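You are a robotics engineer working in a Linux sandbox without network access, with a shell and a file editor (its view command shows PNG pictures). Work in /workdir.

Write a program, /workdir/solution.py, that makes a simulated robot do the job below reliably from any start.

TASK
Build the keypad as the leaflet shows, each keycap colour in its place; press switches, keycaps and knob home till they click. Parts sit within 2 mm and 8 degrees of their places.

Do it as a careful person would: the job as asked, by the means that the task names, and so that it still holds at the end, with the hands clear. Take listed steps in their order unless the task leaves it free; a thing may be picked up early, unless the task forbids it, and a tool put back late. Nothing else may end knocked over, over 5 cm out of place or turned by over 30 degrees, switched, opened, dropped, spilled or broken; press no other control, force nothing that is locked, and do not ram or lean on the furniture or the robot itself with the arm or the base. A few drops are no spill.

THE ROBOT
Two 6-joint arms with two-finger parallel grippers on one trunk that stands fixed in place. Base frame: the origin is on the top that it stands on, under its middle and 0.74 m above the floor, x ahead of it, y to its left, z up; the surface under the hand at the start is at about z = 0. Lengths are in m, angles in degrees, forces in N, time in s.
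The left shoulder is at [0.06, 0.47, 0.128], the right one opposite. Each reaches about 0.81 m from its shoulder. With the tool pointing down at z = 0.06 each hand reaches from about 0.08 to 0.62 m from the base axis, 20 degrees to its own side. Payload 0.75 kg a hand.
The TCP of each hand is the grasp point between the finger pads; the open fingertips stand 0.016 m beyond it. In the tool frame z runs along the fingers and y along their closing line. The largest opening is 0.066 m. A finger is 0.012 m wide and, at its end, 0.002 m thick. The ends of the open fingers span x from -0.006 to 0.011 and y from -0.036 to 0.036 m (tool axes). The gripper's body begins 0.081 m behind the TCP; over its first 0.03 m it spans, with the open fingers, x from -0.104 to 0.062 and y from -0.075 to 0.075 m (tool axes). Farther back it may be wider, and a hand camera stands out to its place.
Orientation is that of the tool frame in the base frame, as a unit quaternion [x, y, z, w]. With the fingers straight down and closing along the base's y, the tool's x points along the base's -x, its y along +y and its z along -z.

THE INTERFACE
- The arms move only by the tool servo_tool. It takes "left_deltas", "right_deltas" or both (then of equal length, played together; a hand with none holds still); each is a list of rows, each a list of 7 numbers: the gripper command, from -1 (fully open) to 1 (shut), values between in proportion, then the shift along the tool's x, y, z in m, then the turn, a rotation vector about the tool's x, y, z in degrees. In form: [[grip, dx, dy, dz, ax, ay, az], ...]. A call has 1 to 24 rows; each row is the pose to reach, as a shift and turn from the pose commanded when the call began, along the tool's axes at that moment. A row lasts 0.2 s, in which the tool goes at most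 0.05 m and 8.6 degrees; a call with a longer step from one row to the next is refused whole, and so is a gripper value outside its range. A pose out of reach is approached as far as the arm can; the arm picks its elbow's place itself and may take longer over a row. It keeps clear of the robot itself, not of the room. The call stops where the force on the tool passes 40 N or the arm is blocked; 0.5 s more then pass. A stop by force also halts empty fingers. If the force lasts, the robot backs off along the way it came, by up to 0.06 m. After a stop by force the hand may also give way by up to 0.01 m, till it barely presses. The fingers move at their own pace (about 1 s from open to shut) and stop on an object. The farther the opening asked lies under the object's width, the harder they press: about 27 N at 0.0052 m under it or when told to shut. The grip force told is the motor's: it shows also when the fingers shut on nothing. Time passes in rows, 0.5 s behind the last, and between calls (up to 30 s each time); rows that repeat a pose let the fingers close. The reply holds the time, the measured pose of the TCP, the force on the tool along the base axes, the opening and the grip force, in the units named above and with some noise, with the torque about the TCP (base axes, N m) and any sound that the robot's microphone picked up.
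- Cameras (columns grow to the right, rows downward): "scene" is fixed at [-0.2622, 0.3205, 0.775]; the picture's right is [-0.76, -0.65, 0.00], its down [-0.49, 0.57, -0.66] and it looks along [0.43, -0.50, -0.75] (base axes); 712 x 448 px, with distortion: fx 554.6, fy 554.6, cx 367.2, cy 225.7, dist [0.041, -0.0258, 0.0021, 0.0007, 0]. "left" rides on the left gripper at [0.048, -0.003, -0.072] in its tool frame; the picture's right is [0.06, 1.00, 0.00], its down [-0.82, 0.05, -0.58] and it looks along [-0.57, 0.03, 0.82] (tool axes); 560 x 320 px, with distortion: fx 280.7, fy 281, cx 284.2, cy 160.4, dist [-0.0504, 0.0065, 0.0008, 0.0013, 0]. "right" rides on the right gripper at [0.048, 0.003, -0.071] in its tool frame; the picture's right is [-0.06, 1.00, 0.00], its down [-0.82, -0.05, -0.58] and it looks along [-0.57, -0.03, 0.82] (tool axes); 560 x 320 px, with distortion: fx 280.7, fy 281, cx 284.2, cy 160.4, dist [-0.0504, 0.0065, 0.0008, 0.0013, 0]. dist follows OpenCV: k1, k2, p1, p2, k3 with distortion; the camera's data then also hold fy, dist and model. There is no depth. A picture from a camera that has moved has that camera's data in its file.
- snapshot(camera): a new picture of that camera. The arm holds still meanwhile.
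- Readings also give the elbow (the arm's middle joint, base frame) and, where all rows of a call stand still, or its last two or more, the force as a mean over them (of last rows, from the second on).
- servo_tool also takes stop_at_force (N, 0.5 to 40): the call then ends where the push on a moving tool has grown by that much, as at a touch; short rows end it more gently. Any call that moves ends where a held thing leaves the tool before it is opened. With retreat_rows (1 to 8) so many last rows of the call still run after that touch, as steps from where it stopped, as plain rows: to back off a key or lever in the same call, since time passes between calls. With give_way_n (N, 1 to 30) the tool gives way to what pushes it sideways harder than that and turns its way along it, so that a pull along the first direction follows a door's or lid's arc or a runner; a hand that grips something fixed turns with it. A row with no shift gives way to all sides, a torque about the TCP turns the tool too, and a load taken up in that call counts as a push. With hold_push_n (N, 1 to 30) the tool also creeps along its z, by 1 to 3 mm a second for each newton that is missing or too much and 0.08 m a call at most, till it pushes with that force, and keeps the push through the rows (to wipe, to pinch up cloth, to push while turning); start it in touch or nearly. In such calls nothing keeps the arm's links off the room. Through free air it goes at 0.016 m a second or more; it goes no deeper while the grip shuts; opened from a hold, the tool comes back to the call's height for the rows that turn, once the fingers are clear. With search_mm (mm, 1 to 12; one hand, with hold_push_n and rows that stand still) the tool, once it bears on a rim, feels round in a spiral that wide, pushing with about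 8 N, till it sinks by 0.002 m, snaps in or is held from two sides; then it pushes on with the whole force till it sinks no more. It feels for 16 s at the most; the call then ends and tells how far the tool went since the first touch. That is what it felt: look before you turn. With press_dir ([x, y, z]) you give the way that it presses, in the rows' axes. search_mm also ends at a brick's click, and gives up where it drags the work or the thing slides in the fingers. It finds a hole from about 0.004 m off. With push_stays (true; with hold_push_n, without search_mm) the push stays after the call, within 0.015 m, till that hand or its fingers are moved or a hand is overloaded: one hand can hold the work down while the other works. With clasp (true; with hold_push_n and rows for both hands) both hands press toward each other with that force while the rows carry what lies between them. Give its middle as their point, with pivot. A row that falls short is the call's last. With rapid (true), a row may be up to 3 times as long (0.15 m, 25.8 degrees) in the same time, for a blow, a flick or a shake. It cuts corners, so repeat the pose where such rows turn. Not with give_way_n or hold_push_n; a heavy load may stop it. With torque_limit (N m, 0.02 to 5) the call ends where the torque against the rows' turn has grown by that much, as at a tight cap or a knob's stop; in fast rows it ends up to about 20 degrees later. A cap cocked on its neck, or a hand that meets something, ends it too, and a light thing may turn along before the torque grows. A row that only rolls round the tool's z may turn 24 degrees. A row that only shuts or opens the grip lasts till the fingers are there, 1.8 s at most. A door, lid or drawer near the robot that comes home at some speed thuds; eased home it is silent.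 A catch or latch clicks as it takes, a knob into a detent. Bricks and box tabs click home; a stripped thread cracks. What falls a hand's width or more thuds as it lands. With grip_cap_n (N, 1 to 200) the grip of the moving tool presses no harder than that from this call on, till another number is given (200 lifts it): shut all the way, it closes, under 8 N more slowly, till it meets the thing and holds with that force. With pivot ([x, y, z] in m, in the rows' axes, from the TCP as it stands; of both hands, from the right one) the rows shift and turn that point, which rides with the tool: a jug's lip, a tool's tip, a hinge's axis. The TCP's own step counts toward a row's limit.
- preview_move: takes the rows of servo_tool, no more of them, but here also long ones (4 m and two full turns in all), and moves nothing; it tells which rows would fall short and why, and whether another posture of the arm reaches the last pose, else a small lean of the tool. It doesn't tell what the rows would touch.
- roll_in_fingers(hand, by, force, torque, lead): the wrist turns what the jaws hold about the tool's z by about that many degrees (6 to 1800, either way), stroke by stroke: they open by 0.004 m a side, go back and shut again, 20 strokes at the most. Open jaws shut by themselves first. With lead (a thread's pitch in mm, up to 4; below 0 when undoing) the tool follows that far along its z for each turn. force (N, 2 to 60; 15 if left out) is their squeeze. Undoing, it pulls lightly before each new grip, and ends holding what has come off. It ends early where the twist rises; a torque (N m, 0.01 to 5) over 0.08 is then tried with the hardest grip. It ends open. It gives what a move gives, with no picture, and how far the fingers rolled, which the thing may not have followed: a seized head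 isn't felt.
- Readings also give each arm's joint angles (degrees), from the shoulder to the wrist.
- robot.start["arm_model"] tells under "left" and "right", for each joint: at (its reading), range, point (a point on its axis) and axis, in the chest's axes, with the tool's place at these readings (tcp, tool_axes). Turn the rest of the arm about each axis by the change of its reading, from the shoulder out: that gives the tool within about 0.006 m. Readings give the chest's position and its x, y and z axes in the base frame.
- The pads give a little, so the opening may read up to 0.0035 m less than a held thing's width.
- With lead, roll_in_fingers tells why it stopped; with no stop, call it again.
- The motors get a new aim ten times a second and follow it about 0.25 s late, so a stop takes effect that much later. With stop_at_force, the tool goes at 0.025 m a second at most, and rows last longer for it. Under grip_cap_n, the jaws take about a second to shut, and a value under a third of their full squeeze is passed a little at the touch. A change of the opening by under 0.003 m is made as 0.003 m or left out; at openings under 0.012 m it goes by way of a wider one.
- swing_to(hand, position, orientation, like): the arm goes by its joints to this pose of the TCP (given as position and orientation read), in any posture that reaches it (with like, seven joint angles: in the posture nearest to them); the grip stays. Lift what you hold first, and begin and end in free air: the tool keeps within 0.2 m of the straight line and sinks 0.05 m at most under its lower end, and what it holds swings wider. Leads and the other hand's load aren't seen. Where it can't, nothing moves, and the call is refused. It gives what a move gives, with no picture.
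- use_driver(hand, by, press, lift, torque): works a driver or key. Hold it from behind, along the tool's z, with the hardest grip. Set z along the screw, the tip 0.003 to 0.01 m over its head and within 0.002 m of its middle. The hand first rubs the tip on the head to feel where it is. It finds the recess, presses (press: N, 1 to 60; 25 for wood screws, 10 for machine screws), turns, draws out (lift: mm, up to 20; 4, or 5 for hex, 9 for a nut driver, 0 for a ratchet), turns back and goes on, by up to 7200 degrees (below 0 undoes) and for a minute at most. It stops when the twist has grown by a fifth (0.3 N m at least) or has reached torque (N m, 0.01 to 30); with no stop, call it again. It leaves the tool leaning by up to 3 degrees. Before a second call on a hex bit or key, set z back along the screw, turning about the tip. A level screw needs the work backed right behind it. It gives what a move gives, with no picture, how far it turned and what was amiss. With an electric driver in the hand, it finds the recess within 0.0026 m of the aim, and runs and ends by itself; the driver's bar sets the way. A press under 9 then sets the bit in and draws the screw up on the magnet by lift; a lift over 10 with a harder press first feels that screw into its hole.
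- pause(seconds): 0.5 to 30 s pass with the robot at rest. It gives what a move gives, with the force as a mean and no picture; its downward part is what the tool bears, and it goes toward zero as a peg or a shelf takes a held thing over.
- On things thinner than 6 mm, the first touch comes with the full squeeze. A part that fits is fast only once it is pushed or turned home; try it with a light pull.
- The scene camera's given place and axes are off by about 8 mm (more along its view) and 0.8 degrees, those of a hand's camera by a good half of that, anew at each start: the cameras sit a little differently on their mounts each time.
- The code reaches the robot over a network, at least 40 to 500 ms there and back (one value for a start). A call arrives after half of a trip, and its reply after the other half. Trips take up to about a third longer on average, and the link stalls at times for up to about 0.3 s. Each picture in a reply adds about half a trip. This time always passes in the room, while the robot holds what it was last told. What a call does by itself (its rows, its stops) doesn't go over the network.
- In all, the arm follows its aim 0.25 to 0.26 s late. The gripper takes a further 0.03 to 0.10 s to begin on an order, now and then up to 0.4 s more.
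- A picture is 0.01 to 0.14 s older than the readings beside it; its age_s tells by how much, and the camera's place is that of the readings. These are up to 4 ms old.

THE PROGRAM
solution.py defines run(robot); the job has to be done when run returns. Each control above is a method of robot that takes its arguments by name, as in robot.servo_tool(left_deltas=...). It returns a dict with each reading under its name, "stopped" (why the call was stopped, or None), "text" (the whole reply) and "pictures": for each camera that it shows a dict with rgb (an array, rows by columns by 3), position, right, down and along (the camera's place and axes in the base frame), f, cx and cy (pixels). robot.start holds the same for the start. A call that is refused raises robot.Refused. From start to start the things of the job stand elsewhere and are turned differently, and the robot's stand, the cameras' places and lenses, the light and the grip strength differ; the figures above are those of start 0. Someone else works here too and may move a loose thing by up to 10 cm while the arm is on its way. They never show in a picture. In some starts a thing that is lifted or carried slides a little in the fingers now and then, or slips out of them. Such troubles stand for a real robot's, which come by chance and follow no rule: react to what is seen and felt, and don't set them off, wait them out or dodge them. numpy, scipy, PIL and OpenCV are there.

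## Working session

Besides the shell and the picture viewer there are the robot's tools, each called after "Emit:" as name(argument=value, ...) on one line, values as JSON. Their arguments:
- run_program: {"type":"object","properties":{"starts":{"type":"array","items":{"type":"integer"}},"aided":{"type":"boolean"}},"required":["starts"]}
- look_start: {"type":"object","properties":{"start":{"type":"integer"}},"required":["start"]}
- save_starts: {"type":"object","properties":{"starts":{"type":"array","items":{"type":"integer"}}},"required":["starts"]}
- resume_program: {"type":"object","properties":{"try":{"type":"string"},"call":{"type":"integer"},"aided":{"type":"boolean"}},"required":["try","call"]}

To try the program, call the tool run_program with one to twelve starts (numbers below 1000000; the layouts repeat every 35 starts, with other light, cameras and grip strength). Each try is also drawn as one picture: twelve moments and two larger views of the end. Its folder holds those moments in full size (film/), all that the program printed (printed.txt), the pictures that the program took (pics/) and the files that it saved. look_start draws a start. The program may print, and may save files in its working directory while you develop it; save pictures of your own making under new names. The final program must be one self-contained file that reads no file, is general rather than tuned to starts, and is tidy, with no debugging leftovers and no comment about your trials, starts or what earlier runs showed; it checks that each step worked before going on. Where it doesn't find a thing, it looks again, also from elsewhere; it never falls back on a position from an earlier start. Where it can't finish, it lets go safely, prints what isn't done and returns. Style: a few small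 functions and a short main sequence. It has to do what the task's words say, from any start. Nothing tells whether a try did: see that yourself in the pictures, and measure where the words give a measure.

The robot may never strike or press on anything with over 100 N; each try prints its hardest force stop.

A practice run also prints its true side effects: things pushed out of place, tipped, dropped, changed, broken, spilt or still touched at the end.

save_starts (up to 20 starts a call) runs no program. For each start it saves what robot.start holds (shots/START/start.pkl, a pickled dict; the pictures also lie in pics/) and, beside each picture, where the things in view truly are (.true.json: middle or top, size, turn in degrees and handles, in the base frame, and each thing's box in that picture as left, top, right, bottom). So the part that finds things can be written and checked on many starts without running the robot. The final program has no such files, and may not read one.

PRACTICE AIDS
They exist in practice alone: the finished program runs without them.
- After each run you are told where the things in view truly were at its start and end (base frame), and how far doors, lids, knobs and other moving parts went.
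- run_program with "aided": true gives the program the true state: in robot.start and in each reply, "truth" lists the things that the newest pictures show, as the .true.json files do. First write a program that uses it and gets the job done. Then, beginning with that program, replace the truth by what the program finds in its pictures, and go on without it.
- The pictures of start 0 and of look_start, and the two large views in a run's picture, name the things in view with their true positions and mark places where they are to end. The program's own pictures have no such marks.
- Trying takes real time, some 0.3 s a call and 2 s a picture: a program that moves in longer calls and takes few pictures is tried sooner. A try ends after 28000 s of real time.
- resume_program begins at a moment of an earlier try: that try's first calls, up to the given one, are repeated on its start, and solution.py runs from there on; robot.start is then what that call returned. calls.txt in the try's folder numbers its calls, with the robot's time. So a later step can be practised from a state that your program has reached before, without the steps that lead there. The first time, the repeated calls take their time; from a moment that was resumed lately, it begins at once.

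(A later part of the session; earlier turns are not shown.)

```bash
cd /workdir && cat src/50_room* src/55_finding* src/57_fallen*
```

```text
# ---------------------------------------------------------------- keeping clear

CRUISE = 0.058
BODY = np.array([(x, side * y, z) for side in (-1, 1) for x, y, z in (
    (-104, 22, -85), (-65, 22, -85), (-104, 22, -125), (62, 20, -68), (62, 20, -110), (25, 75, -81), (-25, 75, -81),
    (25, 40, -81), (-25, 40, -81), (25, 75, -111), (-25, 75, -111), (35, 35, -200), (-35, 35, -200))]) * MM
FINGER_POINTS = np.array([(x, side * y, z) for side in (-1, 1) for low, high, back, z in (
    (-3, 9, 2.5, 16), (-6, 10, 6, 8), (-8, 11, 9, 1), (-11, 13, 13, -8), (-14, 14, 17, -16), (-17, 15, 27, -29), (-20, 15, 38, -42))
    for x in (low, (low + high) / 2, high) for y in (0.01, back)]) * MM
LEAFLET_LEAN, LEAFLET_WIDTH, LEAFLET_HEIGHT = 27 * DEG, 0.42, 0.265


def tips_at(point, yaw, tilt=0.0):
    """The tool pose that has the fingertips at a point."""
    return pointing_down(point, yaw, tilt) @ pose(-TIPS)


def lifted(tool, height):
    return raised(tool, max(0.0, height - apply(tool, TIPS)[2]))


def hand_points(tool, opening):
    return apply(tool, np.r_[BODY, FINGER_POINTS + np.sign(FINGER_POINTS) * (0, opening / 2, 0)])


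def before_leaflet(points, half_width):
    """How far points keep from a leaflet, in the frame of the middle of its foot."""
    x, y, z = points.T
    return np.max([z * np.sin(LEAFLET_LEAN) - x * np.cos(LEAFLET_LEAN), z - LEAFLET_HEIGHT, np.abs(y) - half_width], axis=0).min()


class Room:
    """What the arms must keep clear of: their own bases, the mast, the wall, the leaflets and the table."""

    MOST_SWING = 75.5 * DEG
    BERTH = 0.03

    def __init__(self):
        self.wall = -0.6
        self.leaflets = [(flat(0.395, 0.0, 0.0), 0.6), (flat(0.415, 0.47, 0.0), 0.275)]

    def margin(self, arm, tool, opening, boxes=(), berth=BERTH):
        """Roughly how many metres a pose has to spare, also from boxes, with a berth around the arm itself."""
        q = arm.joints_for(tool)
        limits = min(self.MOST_SWING + arm.outward * q[0], (50 * DEG - arm.outward * q[0]) * 0.3, 0.1 * min(
            q[2] - 32 * DEG, 176 * DEG - q[2], 75 * DEG - abs(q[3]), q[4] - 15 * DEG, 123 * DEG - q[4], 170 * DEG - abs(q[5])))
        if limits < -0.002:
            return limits
        hand, upper_arm = hand_points(tool, opening), about_z(q[0]) @ about_y(q[1])[:, 2]
        offsets, body = hand - arm.shoulder, hand[:len(BODY)]
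        from_base = np.maximum(np.hypot(*offsets[:, :2].T) - 0.112 + 0.3 * hand[:, 2], hand[:, 2] - 0.085)
        from_arm = np.linalg.norm(offsets - np.outer(np.clip(offsets @ upper_arm, -0.04, 0.3), upper_arm), axis=1) - 0.035
        return min(
            limits, min(from_base.min(), from_arm.min()) - berth, body[:, 2].min() - 0.014,
            np.hypot(hand[:, 0] + 0.2 * hand[:, 2], hand[:, 1]).min() - 0.055,
            min(hand[:, 1].min(), arm.shoulder[1] + 0.3 * upper_arm[1] - 0.03) - self.wall - 0.007,
            *(before_leaflet(apply(inverse(foot), hand), half_width) - 0.006 for foot, half_width in self.leaflets),
            *(np.max(np.abs(apply(inverse(place), hand)) - size - 0.02 * (np.arange(len(hand)) < len(BODY))[:, None] * (1, 1, 0.3),
                     axis=1).min() - 0.002 for place, size in boxes))

    def strain(self, arm, tool, opening, boxes):
        """How awkward it is to come down to a pose; infinite if that can't be done."""
        spare = self.margin(arm, lifted(raised(tool, 0.03), CRUISE), opening, berth=0)
        if spare > 0:
            spare = min(spare, self.margin(arm, tool, opening, boxes, berth=0))
        if spare <= 0:
            return np.inf
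        q, cramped = arm.joints_for(tool), max(0, -self.margin(arm, tool, opening))
        return max(0, 60 * DEG - q[2]) + 0.5 * abs(q[3]) + 0.05 * abs(q[5]) + 100 * max(0, 0.004 - spare) + 15 * cramped

    def allows(self, arm, tool, opening, force):
        """Within the berth, the robot has the last word on whether it keeps clear of itself."""
        return self.margin(arm, tool, opening, berth=self.BERTH + force * MM) > 0 or arm.can_reach(tool, force)

    def vantage(self, arm, point, distance, slant=0.0, yaw=None):
        """The pose from which the camera sees a point, as nearly as can be at that slant and facing that way."""
        choices = []
        for turn in np.arange(0, 360, 20) * DEG:
            for lean in np.array([0, 12, 24, 36, 48]) * DEG:
                tool = pointing_down(point - distance * about_z(turn) @ (np.sin(lean), 0, -np.cos(lean)), turn, lean - 25 * DEG)
                tool = lifted(tool @ pose(-arm.mount()[:3, 3]), CRUISE)
                if self.margin(arm, tool, OPENING) > 0.002:
                    wrong_way = 0.1 * np.abs(arm.joints_for(tool) - arm.q).max() if yaw is None else 1 - np.cos(turn - yaw)
                    choices.append((abs(lean - slant) + wrong_way, tool))
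        return min(choices, key=lambda choice: choice[0], default=(0, None))[1]

    def level_path(self, arm, corners):
        """Joint angles through the corners, with the fingertips kept from sagging in between."""
        path = [corners[0]]
        for start, end in zip(corners, corners[1:]):
            tools = [arm.tool(q) for q in np.linspace(start, end, 2 + int(np.abs(end - start)[:5].max() / (10 * DEG)))]
            levels = np.linspace(*(max(CRUISE, apply(tool, TIPS)[2]) for tool in (tools[0], tools[-1])), len(tools))
            path += [arm.joints_for(raised(tool, level - apply(tool, TIPS)[2])) for tool, level in zip(tools[1:], levels[1:])]
        return path

    def paths(self, arm, goal, height):
        """Ways to a place above the goal, straight or by a detour at that height; those that stay clearest come first."""
        ways = []
        for ends in sorted({height, CRUISE}, reverse=True):
            start, end = (arm.joints_for(lifted(tool, ends)) for tool in (arm.tool(), goal))
            middle = (start + end) / 2
            ways.append([start, end])
            for reach in (0.33, 0.27, 0.4):
                point = arm.shoulder * (1, 1, 0) + about_z(middle[0]) @ (reach, 0, height)
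                detour = arm.joints_for(tips_at(point, middle[0]))
                ways.append([start, np.r_[detour[:5], middle[5]], end])
                ways.append([start, np.r_[start[0], detour[1:5], start[5]], np.r_[end[0], detour[1:5], end[5]], end])
        return sorted((self.level_path(arm, way) for way in ways),
                      key=lambda path: round(sum(max(0, 0.002 - self.margin(arm, arm.tool(q), arm.width)) for q in path), 3))

    def back_off(self, arm, height):
        """After a stop: rises to a height, and steps to where there is more room."""
        arm.move(lifted(arm.tool(), height - 0.015))
        tools = [pose(about_z(way) @ (0.02, 0, 0)) @ lifted(arm.tool(), height) for way in np.arange(8) * np.pi / 4]
        for tool in sorted(tools, key=lambda tool: -self.margin(arm, tool, arm.width)):
            if arm.swing(tool):
                return

    def travel(self, arm, goal, height=CRUISE):
        """Rises, crosses and comes down to the goal; if something is in the way, once more higher up."""
        for height in (height, 0.13):
            if arm.upset:
                self.back_off(arm, CRUISE)
            routes = [path + [arm.joints_for(goal)] for path in self.paths(arm, goal, height)]
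            if arm.follow(next((route for route in routes[:7] if arm.can_follow(route)), routes[0])):
                return
        raise Blocked()


# ---------------------------------------------------------------- finding things

WORK_AREA = np.array([[-0.06, -0.60], [0.56, 0.34]])
HUES = {"red": 3, "yellow": 44, "green": 140, "blue": 222, "purple": 272}


class TopView:
    """A picture redrawn from straight above, true to scale for things of one height (mm)."""

    def __init__(self, shot, height, pitch):
        self.pitch = pitch
        x, y = np.meshgrid(*(np.arange(low, high, pitch * MM) for low, high in WORK_AREA.T))
        points = apply(inverse(shot.camera()), np.stack([x, y, np.full_like(x, height * MM)], axis=-1))
        pixels = shot.project(points)
        clear = shot.shows(pixels) & (points[..., 2] > 0.03) & (np.linalg.norm(points, axis=-1) < 0.45)
        left, top, width, depth = cv2.boundingRect(clear.astype(np.uint8)) if clear.sum() > 100 else (0, 0, 9, 9)
        window = np.s_[top:top + depth, left:left + width]
        self.corner, self.size = WORK_AREA[0] + np.array([left, top]) * pitch * MM, (width, depth)
        self.maps = edge_maps(sample(shot.image, pixels[window]), clear[window])

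    def matches(self, rings, yaws, least, apart):
        """The places where outlines lie on the picture's edges, best first."""
        shape, tables = Shape(outline(*rings), spacing=1.6 * self.pitch), []
        for yaw in yaws:
            points, along = shape.points @ about_z(yaw).T / (self.pitch * MM), shape.along @ about_z(yaw).T
            tables.append(shifted_scores(self.maps, points[:, :2], along[:, 1::-1] * (1, -1), 0, self.size) / len(points))
        scores, best = np.max(tables, axis=0), np.argmax(tables, axis=0)
        peaks = (scores > least) & (scores == cv2.dilate(scores, np.ones((int(apart / self.pitch),) * 2)))
        return [flat(*self.corner + np.array([u, v]) * self.pitch * MM, yaws[best[v, u]])
                for v, u in sorted(np.argwhere(peaks), key=lambda peak: -scores[tuple(peak)])]


def fit_at(shot, shape, place, doubt, tries=6):
    return best_fit(shot, shape, inverse(shot.camera()) @ place, np.diag(doubt ** 2), tries)


def levelled(place):
    return flat(*place[:2, 3], heading(place))


def find_case(shot, shape):
    """How many edge points of the case a picture shows, and its place."""
    places = TopView(shot, PLATE, 2.5).matches([rectangle(132, 78, 0)], np.arange(0, 180, 3) * DEG, 0.1, 40)[:3]
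    fits = [fit_at(shot, shape, place @ flat(0, 0, turn), spread(3, 8, 2.5, 2), 10) for place in places for turn in (0, np.pi)]
    return max([(fit.matched * (fit.support > 0.62), levelled(shot.camera() @ fit.view)) for fit in fits],
               key=lambda found: found[0], default=(0, None))


def colours_at(shot, view, points):
    """The colours of those points (mm) that the picture shows, if that is most of them."""
    pixels = shot.project(apply(view, points * MM))
    shown = shot.shows(pixels)
    return sample(shot.image, pixels[shown][None])[0].clip(1) if shown.mean() > 0.55 else np.full((1, 3), np.nan)


def part_name(shot, view, kind):
    """What the colours on its top say that a part of this kind is; None if they don't fit the kind."""
    top, radius = (16, 9) if kind is KNOB else (11, 5.2) if kind is SWITCH else (10, 6)
    rim = np.median(colours_at(shot, view, circle(2 * radius, top)), axis=0)
    middle = np.mean(colours_at(shot, view, np.vstack([circle(size, top) for size in (2, 4, 6)])), axis=0)
    if np.isnan(rim + middle).any():
        return None
    hue, saturation, _ = cv2.cvtColor(np.float32([[rim / 255]]), cv2.COLOR_RGB2HSV)[0, 0]
    shade = min(HUES, key=lambda name: abs((hue - HUES[name] + 180) % 360 - 180)) if saturation > 0.33 else "white"
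    red_middle, darker = middle[0] / middle[1] > 1.3 * rim[0] / rim[1], middle[0] / rim[0]
    if kind is KNOB:
        return "knob" if (shade == "yellow" or rim.min() > 170) and darker > 0.7 else None
    if kind is SWITCH:
        return "switch" if shade == "white" and red_middle else None
    marks = {"white": not red_middle and 0.65 < darker < 0.97, "yellow": darker < 0.92}
    return shade + " keycap" if marks.get(shade, middle.min() > 1.3 * rim.min()) else None


def find_parts(shot):
    """The parts that stand upright in a picture: name, kind, place and how well they fit."""
    top, quarter = TopView(shot, 11, 1.0), np.arange(0, 90, 10) * DEG
    for kind, rings, yaws in ((SWITCH, [square(14.4, 0), square(6.9, 0)], quarter), (CAP, [square(15.5, 0)], quarter),
                              (KNOB, [circle(25.8, 0)], [0.0])):
        for place in top.matches(rings, yaws, 0.24, 25)[:15]:
            ray = place[:3, 3] + (0, 0, 11 * MM) - shot.camera()[:3, 3]
            place = pose(ray * (1, 1, 0) / ray[2] * (kind is KNOB) * 5 * MM) @ place
            if part_name(shot, inverse(shot.camera()) @ place, kind):
                fit = fit_at(shot, kind.shape, place, spread(1, 1.5, 0.3, 4), 3)
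                name = part_name(shot, fit.view, kind)
                if name and fit.support > 0.5:
                    yield name, kind, levelled(shot.camera() @ fit.view), fit.support


def leaflet_outline(count):
    """Points along the foot and the sides of the leaflet, and the directions into the paper."""
    up, across = np.array([np.sin(LEAFLET_LEAN), 0, np.cos(LEAFLET_LEAN)]), np.array([0, 1, 0])
    shares = np.linspace(0.02, 0.98, count)[:, None]
    points = [across * LEAFLET_WIDTH * (shares - 0.5), *(side * across * LEAFLET_WIDTH / 2 + up * 0.25 * shares for side in (-1, 1))]
    return np.vstack(points), np.repeat([up, across, -across], count, axis=0)


def find_leaflet(shots):
    """The middle of the leaflet's foot: where paper begins along all its edges. None if it is not seen."""
    points, inward = leaflet_outline(20)
    places = np.array([flat(x, y, yaw * DEG) for x in np.arange(0.38, 0.56, 0.004) for y in np.arange(-0.32, 0.1, 0.006)
                       for yaw in (-4.5, -3, -1.5, 0, 1.5, 3, 4.5)], np.float32)
    probes = np.c_[np.r_[points + 5 * MM * inward, points - 5 * MM * inward], np.ones(2 * len(points))].astype(np.float32)
    scores, counts = np.zeros((2, len(places), len(points)))
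    for shot in shots:
        seen = np.swapaxes((inverse(shot.camera()).astype(np.float32) @ places @ probes.T)[:, :3], 1, 2)
        pixels = shot.project(seen)
        paper, beside = np.split(np.log(sample(shot.image.min(axis=2) + 10, pixels).clip(1)), 2, axis=1)
        both = np.logical_and(*np.split(shot.shows(pixels) & (seen[..., 2] > 0.03), 2, axis=1))
        scores, counts = scores + both * np.clip(paper - beside, -0.3, 0.3), counts + both
    scores = np.sum(scores / (counts + 0.5), axis=1) / (np.sum(counts > 0, axis=1) + 15)
    note("leaflet", scores.max(), places[scores.argmax()].astype(float), scores[np.abs(places[:, 0, 3] - places[scores.argmax(), 0, 3]) > 0.025].max())
    return places[scores.argmax()].astype(float) if scores.max() > 0.05 else None


def find_wall(shots):
    """The y of the wall on the right, a little beyond where the table's colour ends. None if it is not seen."""
    x, y = np.meshgrid(np.arange(0.18, 0.5, 0.004), np.arange(-0.7, -0.55, 0.002))
    steps, counts = np.zeros((2, len(y) - 4))
    for shot in shots:
        points = apply(inverse(shot.camera()), np.stack([x, y, 0 * x], axis=-1))
        pixels = shot.project(points)
        colours, shown = np.log(sample(shot.image + 10, pixels).clip(1)), shot.shows(pixels) & (points[..., 2] > 0.03)
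        warmth, both = colours[..., 0] - colours[..., 2], shown[4:] & shown[:-4]
        steps, counts = steps + np.sum(both * (warmth[4:] - warmth[:-4]), axis=1), counts + both.sum(axis=1)
    steps /= counts + 3
    note("wall", steps.max(), y[steps.argmax() + 2, 0] * 1000, counts[steps.argmax()])
    return y[steps.argmax() + 2, 0] - 0.02 if steps.max() > 0.15 else None


# ---------------------------------------------------------------- finding a part that has fallen

# Paints as tones: red and blue less green, over the sum of all three, and the log of that sum over the picture's median.
PAINTS = {"red": (0.33, -0.02, -0.55), "yellow": (0.11, -0.26, -0.1), "green": (-0.18, -0.18, -0.5), "blue": (-0.08, 0.18, -0.35),
          "purple": (0.11, 0.18, -0.4), "white": (0.01, -0.02, 0.15), "black": (0.0, -0.01, -1.3), "brass": (0.1, -0.18, 0.0)}


def tones(image, level):
    red, green, blue = np.moveaxis(np.float32(image), 2, 0)
    total = red + green + blue + 20
    return np.dstack([(red - green) / total, (blue - green) / total, np.log(total / level)])


def likeness(shot, paints, span):
    """For each paint, from -1 to 1: how much likelier a pixel shows it than something much wider than span pixels."""
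    cell, clear = np.array([0.012, 0.012, 0.15]), shot.clear > 0
    level = np.median(shot.image.sum(axis=2)[clear]) + 20
    own = tones(cv2.GaussianBlur(shot.image, (0, 0), 0.6), level)
    broad = tones(cv2.medianBlur(np.uint8(shot.image), int(span) * 2 + 1), level)
    shares = gaussian_filter(np.histogramdd((broad[clear] / cell + 32).clip(0, 63), [np.arange(65)] * 3)[0], 1) / clear.sum()
    usual = np.log(shares[tuple((own / cell + 32).clip(0, 63).astype(int).transpose(2, 0, 1))] / cell.prod() + 1)
    maps = []
    for paint in paints:
        scatter = np.r_[0.025 + 0.15 * np.abs(paint[:2]), 0.45]
        maps.append(-0.5 * np.sum(((own - paint) / scatter) ** 2, axis=2) - np.log(15.7 * scatter.prod()) - usual)
    return np.float32(np.dstack(maps).clip(-2, 2) * clear[..., None] / 2)


def silhouettes(shot, shape, view, corner, size):
    """A square of the picture, with a layer for each solid of a shape and one for a ring around them."""
    layers = np.zeros((size, size), np.uint8)
    solids = [apply(view, solid * MM) for solid in shape.solids]
    for number in np.argsort([-np.linalg.norm(solid.mean(axis=0)) for solid in solids]).tolist():
        cv2.fillConvexPoly(layers, cv2.convexHull(np.int32((shot.project(solids[number]) - corner) * 16)), number + 1, shift=4)
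    layers[(layers == 0) & (cv2.dilate(layers, np.ones((size // 5 | 1,) * 2)) > 0)] = len(solids) + 1
    return np.float32(layers[..., None] == np.arange(len(solids) + 1) + 1)


def ground_under(points, case):
    """The height of the table or, over the case, of its plate."""
    return PLATE * MM * np.all(np.abs(apply(inverse(case), points)[..., :2]) < (0.066, 0.039), axis=-1)


class Stances:
    """The ways in which a part can come to rest, and how well they match the paints and edges in pictures."""

    def __init__(self, name, case):
        self.kind, self.case = kind_of(name), case
        self.shape, self.middle = KEYCAPS.get(name, self.kind.shape), np.array([0, 0, self.kind.body / 2])
        self.paints = [PAINTS[paint] for paint in {"switch": ("black", "white", "red"), "knob": ("brass",)}.get(name, name.split()[:1])]
        self.angles = DEG * np.array([(yaw, lean) for lean in self.kind.leans for yaw in range(0, 360 if lean % 180 else 90, 10)])
        self.rotations = np.array([about_z(yaw) @ about_y(lean) for yaw, lean in self.angles])

    def blobs(self, shot):
        """The points at which a picture shows patches of the part's paints, the clearest first."""
        span = self.kind.width * MM * shot.focal[0] / shot.camera()[2, 3]
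        patches = sum(np.sqrt((cv2.GaussianBlur(layer, (0, 0), span / 3) - cv2.GaussianBlur(layer, (0, 0), span)).clip(0))
                      for layer in np.moveaxis(likeness(shot, self.paints, span).clip(0), 2, 0))
        peaks = (patches > 0.25) & (patches == cv2.dilate(patches, np.ones((int(span),) * 2)))
        for v, u in sorted(np.argwhere(peaks), key=lambda peak: -patches[tuple(peak)]):
            point = shot.points_at((u, v), ground_under(shot.points_at((u, v), (PLATE + 7) * MM), self.case) + 7 * MM)[0]
            if np.linalg.norm(point - shot.camera()[:3, 3]) < 0.3:
                yield point

    def match(self, shot, point, reach=9):
        """For each stance, with its middle within so many mm of a point: the best score, and the middle's pixel."""
        back = inverse(shot.camera())
        centre, scale = shot.project(apply(back, point)), MM * shot.focal[0] / max(apply(back, point)[2], 0.08)
        span, reach = self.kind.width * scale, int(reach * scale)
        size, corner = int(2.2 * span), np.round(centre - int(1.1 * span))
        gains = likeness(shot, self.paints, span)
        window = cv2.warpAffine(np.dstack([gains, -gains.max(axis=2).clip(0)]), np.c_[np.eye(2), reach - corner], (size + 2 * reach,) * 2)
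        repeats, found = np.where(np.hypot(*self.shape.points[:, :2].T) < 6 * MM, 3, 1), []
        for rotation in self.rotations:
            view = back @ pose(point, rotation) @ pose(-self.middle * MM)
            pixels, normals, seen = shot.trace(self.shape, view)
            counted = np.repeat(np.arange(len(seen)), seen * repeats)
            edges = shifted_scores(shot.maps(), pixels[counted], normals[counted], -reach, (2 * reach + 1,) * 2) / (seen.sum() + 10)
            scores = 4 * edges + cv2.matchTemplate(window, silhouettes(shot, self.shape, view, corner, size), cv2.TM_CCORR) / span ** 2
            found.append((scores.max(), *centre - reach + np.unravel_index(scores.argmax(), scores.shape)[::-1]))
        return np.array(found)

    def best(self, shots, point):
        """The stance and place that several pictures agree on best: score, the level pose under the middle, and lean."""
        matches, choices = np.array([self.match(shot, point, 12) for shot in shots]), []
        heights = -(self.rotations[:, 2] @ (np.vstack(self.shape.solids) - self.middle).T).min(axis=1) * MM
        for ground in np.arange(0, 34, 3) * MM:
            points = np.array([shot.points_at(match[:, 1:], ground + heights) for shot, match in zip(shots, matches)])
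            middles = points.mean(axis=0)
            scatter = np.linalg.norm(points - middles, axis=2).mean(axis=0) / MM
            propped = (ground - ground_under(middles, self.case)) / MM
            scores = matches[..., 0].mean(axis=0) - 0.3 * (scatter - 1).clip(0) - np.maximum(0.03 * propped, -0.1 * propped)
            yaw, lean = self.angles[scores.argmax()]
            choices.append((scores.max(), flat(*middles[scores.argmax(), :2], yaw, ground), lean))
        return max(choices, key=lambda choice: choice[0])
```

```bash
cd /workdir && cat src/60_bench*
```

```text
# ---------------------------------------------------------------- the bench

SPOTS = [(x, y) for x, way in ((0.40, 1), (0.25, -1), (0.10, 1)) for y in (-0.45, -0.25, -0.05, 0.15)[::way] if (x, y) != (0.10, -0.45)]
LOOKOUT = 0.25


class Lost(Exception):
    """A thing is not where it was known to be."""

    def __init__(self, thing):
        super().__init__()
        self.thing = thing


class Stuck(Exception):
    """The job can't be taken further."""


class Part(Thing):
    TAKEN, CREPT, SLID = np.array([[1, 0.4, 1, 0.3, 0.5, 1], [0.15, 0.05, 0.15, 0, 0.15, 0.1],
                                   [3, 0.5, 3, 0.5, 10, 5]]) * np.repeat([MM, DEG], 3)

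    def __init__(self, estimate, name, kind, place, trust):
        super().__init__(estimate, KEYCAPS.get(name, kind.shape))
        self.name, self.kind, self.trust, self.hold_known = name, kind, trust, False
        self.size, self.slimmest = half_size(kind), (kind.width - 6) * MM
        self.put(place, spread(5, 0.2, 0.1, 4))

    def recognised(self, shot):
        """Finds the part more exactly in a close picture; tells whether it is there and what it was taken for."""
        fit = self.observe(shot, 0.45, tries=30)
        note("confirm", fit and fit.support, fit and fit.twist[:3] / MM, fit and part_name(shot, fit.view, self.kind))
        return fit is not None and part_name(shot, fit.view, self.kind) == self.name

    def check_hold(self, shot):
        """Finds how the part lies in the fingers: as before, or else where it has slid to."""
        self.estimate.blur(self.index, self.CREPT)
        before = self.place()
        fit = self.observe(shot, tries=2)
        if not fit:
            self.put(before, self.SLID, self.holder)
            fit = self.observe(shot, tries=60)
            note("SLID", fit and fit.support, inverse(before) @ self.place())
            if not fit:
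                self.put(before, self.TAKEN, self.holder)
        self.hold_known = fit is not None
        note("hold", fit and fit.support, inverse(self.origin) @ self.place(), self.holder.width * 1000)


class Fallen(Part):
    """A part that does not stand on the table as it should. Its frame is level, and lies under its middle."""

    SLACK = np.diag(spread(0.7, 0.7, 5, 3) ** 2)

    def __init__(self, estimate, name, kind, place, lean):
        super().__init__(estimate, name, kind, place, trust=np.inf)
        self.upright, self.slimmest = self.shape, 5 * MM
        self.put(place, spread(2, 1, 0.1, 4))
        self.lay(about_y(lean))

    def lay(self, stance):
        placing = pose(rotation=stance) @ pose((0, 0, -self.kind.body / 2))
        self.stance, self.middle = stance, -apply(placing, np.vstack(self.upright.solids))[:, 2].min()
        placing = raised(placing, self.middle)
        self.shape = Shape(apply(placing, self.upright.edges), [apply(placing, solid) for solid in self.upright.solids])
        self.size = np.abs(np.vstack(self.shape.solids)).max(axis=0) * MM
        self.kind = self.kind._replace(grip=max(3, self.middle - 3.5), turns=4)

    def tip(self, turn, angle):
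        """The fingers have taken it at that turn; from now on it counts as level once they have tipped it by an angle."""
        middle = self.place() @ pose((0, 0, self.middle * MM), about_y(-angle))
        self.lay(about_y(angle) @ about_z(-turn) @ self.stance)
        self.put(middle @ pose((0, 0, -self.middle * MM)), self.TAKEN, self.holder)

    def recognised(self, shot):
        fit = self.observe(shot, 0.55)
        note("confirm fallen", fit and fit.support, fit and fit.twist[:3] / MM)
        return True

    def check_hold(self, shot):
        """It is carried without a look."""


class Bench:
    """The arms and the things on the table, as far as they are known."""

    def __init__(self, robot):
        self.estimate, self.room = Estimate(), Room()
        self.arms = [Arm(robot, side, self.estimate) for side in ("right", "left")]
        self.case, self.case_known = Thing(self.estimate, case_shape(), 45), False
        self.parts, self.seated, self.doubted, self.dismissed = [], [], [], []
        self.arm, self.calibrated = self.arms[0], []

    def boxes(self, but=None, case=None):
        """The room taken by the case, its shaft and the parts, as places and half sizes; the case may be thought elsewhere."""
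        case = self.case.place() if case is None else case
        found = [(case, np.array([66, 39, PLATE]) * MM), (case @ in_case(SHAFT, 0), np.array([3, 3, 32]) * MM)]
        found += [(case @ in_case(xy, part.kind.home), part.size) for part, xy in self.seated if part is not but]
        return found + [(part.place(), part.size) for part in self.parts if part is not but and not part.holder]

    def held(self):
        return next((part for part in self.parts if part.holder), None)

    def forget(self, thing):
        if thing is self.case:
            self.case_known = False
        else:
            self.parts.remove(thing)
            (self.dismissed if isinstance(thing, Fallen) else self.doubted).append(thing.place())

    def candidates(self, name):
        """The part in the hand, or else the likeliest parts of that name, as many as are still to go in."""
        wanted = sum(step == name for step, _ in STEPS) - sum(part.name == name for part, _ in self.seated)
        named = sorted((part for part in self.parts if part.name == name), key=lambda part: -part.trust)
        return [self.held()] if self.held() else named[:wanted]

    def add_seated(self, part, xy):
        self.parts.remove(part)
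        self.seated.append((part, xy))
        self.case.shape = case_shape([(part.shape, (*xy, part.kind.home)) for part, xy in self.seated])

    # the arms

    def park(self, arm):
        self.room.travel(arm, pointing_down((0.33, 0.44 * arm.outward, 0.2), 0.0), height=0.12)

    def use(self, arm):
        """Makes an arm the working one; at its first use it is calibrated."""
        if arm is not self.arm:
            self.park(self.arm)
            self.arm = arm
        if arm not in self.calibrated:
            self.calibrated.append(arm)
            arm.calibrate_mount()
            if self.case_known and not self.study_case(0.2, 5):
                raise Lost(self.case)

    # looking

    def look(self):
        """A picture in which the part in the hand, if any, is checked and then covered."""
        shot, part = self.arm.look(), self.held()
        if part:
            if self.arm.width < part.slimmest:
                raise Lost(part)
            part.check_hold(shot)
            shot.cover_solid(part.expected_in(shot)[0], np.vstack(part.shape.solids) * MM)
        return shot

    def look_from_above(self, xy, distance, slant=0.0, yaw=None):
        tool = self.room.vantage(self.arm, np.r_[xy, 0.01], distance, slant, yaw)
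        if tool is not None:
            with suppress(Blocked):
                self.room.travel(self.arm, tool)
        return self.look()

    def study_case(self, distance, views):
        """Looks at the case from several sides, which calibrates the arm; tells whether it was there.

        As a wrong first match would spoil all others, each picture has a chance to come first.
        """
        shots = [self.look_from_above(self.case.place()[:2, 3], distance, 24 * DEG, heading(self.arm.tool()) + np.pi + 1.3 * (view > 0))
                 for view in range(views)]
        estimate = self.estimate
        outcomes = [(views / 2, estimate.mean, estimate.covariance)]
        for first in range(views):
            seen, estimate.mean, estimate.covariance = 0, *map(np.copy, outcomes[0][1:])
            for shot in shots[first:] + shots[:first]:
                self.arm.drift(0.6)
                fit = self.case.observe(shot, 0.6, tries=40)
                note("study", fit and fit.support, fit and fit.matched, self.estimate.mean[self.arm.index[:9]] / DEG)
                seen += fit is not None
            outcomes.append((seen, estimate.mean, estimate.covariance))
            if seen == views:
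                break
        seen, estimate.mean, estimate.covariance = max(outcomes, key=lambda outcome: outcome[0])
        return seen > views / 2

    def look_at_case(self):
        """Follows the case, which a touch may have nudged."""
        shot = self.look()
        for nudge in (0.3, 4):
            self.estimate.blur(self.case.index, spread(nudge, 0, 0, 0.6 * nudge))
            fit = self.case.observe(shot, 0.55)
            if fit:
                note("case", fit.support, fit.matched, fit.twist[:3] / MM)
                return shot
        raise Lost(self.case)

    def cover_leaflets(self, shot):
        for foot, half_width in self.room.leaflets:
            if half_width < 0.3:
                board = np.array([(z * np.tan(LEAFLET_LEAN), y, z) for z in (0, LEAFLET_HEIGHT) for y in (-half_width, half_width)])
                shot.cover_solid(inverse(shot.camera()) @ foot, board, 1)

    def spot_case(self, shots, views):
        """Takes the likeliest case in these pictures, if a closer look bears it out."""
        for matched, place in sorted((find_case(shot, self.case.shape) for shot in shots), key=lambda found: -found[0])[:3]:
            note("spot case", matched, place)
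            if matched > 120 and not self.case_known:
                self.case.put(place, spread(25, 0.2, 0.05, 5))
                self.case_known = self.study_case(0.17, views)

    def spot_parts(self, shots):
        """Adds the parts that these pictures show and that are not known yet."""
        sightings, keypad = [], np.r_[rectangle(134, 80, 0), rectangle(134, 80, PLATE), rectangle(114, 60, 37)] * MM
        for shot in map(copy, shots):
            shot.cover_solid(inverse(shot.camera()) @ self.case.place(), keypad, 1)
            sightings += find_parts(shot)
        trusts = [sum(support - 0.5 for other, _, at, support in sightings if other == name and distance_between(at, place) < 0.012)
                  - 0.1 * sum(distance_between(at, place) < 0.018 for at in self.doubted) for name, _, place, _ in sightings]
        for trust, (name, kind, place, _) in sorted(zip(trusts, sightings), key=lambda item: -item[0] - item[1][3]):
            if trust > 0.18 and all(part.holder or distance_between(part.place(), place) > 0.018 for part in self.parts):
                self.parts.append(Part(self.estimate, name, kind, place, trust))
                note("found", name, trust, place[:2, 3] * 1000)

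    def spot_fallen(self, shot, name):
        """Adds a part of that name, however it lies, if closer looks bear out what a picture suggests; a place gets two chances."""
        def near(point, others, reach):
            return sum(np.linalg.norm(point[:2] - other[:2, 3]) < reach for other in others)

        stances, known = Stances(name, self.case.place()), [place for place, _ in self.boxes()[2:]]
        points = [point for point in stances.blobs(shot) if not near(point, known, 0.011) and near(point, self.dismissed, 0.011) < 2]
        hints = sorted(((stances.match(shot, point)[:, 0].max(), point) for point in points[:8]), key=lambda hint: -hint[0])
        note("hints", [(round(hint, 2), point * 1000) for hint, point in hints[:4]])
        for point in [point for hint, point in hints[:2] if hint > 0.9]:
            yaws = heading(self.arm.tool()) + np.array([3, 5, 1]) * np.pi / 3
            score, place, lean = stances.best([self.look_from_above(point[:2], 0.15, 24 * DEG, yaw) for yaw in yaws], point)
            note("stance", name, score, place, lean / DEG)
            if score > (0.7 if near(point, self.dismissed, 0.011) else 1.2) and not near(place[:2, 3], known, 0.009 if lean else 0.017):
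                self.parts.append(Fallen(self.estimate, name, stances.kind, place, lean))
                return
            self.dismissed += [pose(point)] * (1 + (score < 0.4))

    def survey(self):
        """Looks over the whole bench: for the case, which calibrates the arm, then for the leaflet and the parts."""
        self.park(self.arms[1])
        self.use(self.arm)
        shots = [self.look_from_above(spot, LOOKOUT) for spot in SPOTS]
        self.spot_case(shots, 4)
        self.search_case()
        for shot in shots:
            self.case.observe(shot, 0.7)
        foot = find_leaflet(shots)
        if foot is not None:
            self.room.leaflets[0] = (foot, LEAFLET_WIDTH / 2 + 0.004)
        for shot in shots:
            self.cover_leaflets(shot)
        self.room.wall = find_wall(shots) or self.room.wall
        self.spot_parts(shots)

    def look_around(self, near):
        """Pictures as long as they are asked for: first near a place, then everywhere and from other sides."""
        spots = sorted(SPOTS, key=lambda spot: np.linalg.norm(spot - near))
        views = [(near, 0.2, 0.0, None), (near, 0.19, 24 * DEG, 2.5), (near, 0.19, 24 * DEG, -1.0)]
        views += [(spot, LOOKOUT, 0.0, None) for spot in spots]
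        for shift, yaw in (((0.04, 0.07), 2.5), ((-0.03, -0.05), -1.0)):
            views += [(np.add(spot, shift), 0.19, 24 * DEG, yaw) for spot in spots]
        for view in views:
            if not self.held():
                self.arm.set_opening(OPENING)
            shot = self.look_from_above(*view)
            self.cover_leaflets(shot)
            yield shot

    def search_case(self):
        shots = self.look_around(self.case.place()[:2, 3])
        while not self.case_known:
            shot = next(shots, None)
            if shot is None:
                raise Stuck("the keypad case was not found")
            self.spot_case([shot], 3)

    def search_parts(self, name, count, near):
        """Looks until so many parts of that name are known, standing or fallen, or until it has looked everywhere."""
        shots = self.look_around(near)
        while len(self.candidates(name)) < count and (shot := next(shots, None)):
            self.spot_parts([shot])
            if len(self.candidates(name)) < count:
                self.spot_fallen(shot, name)
        if not self.candidates(name):
            raise Stuck("the " + name + " was not found")
```

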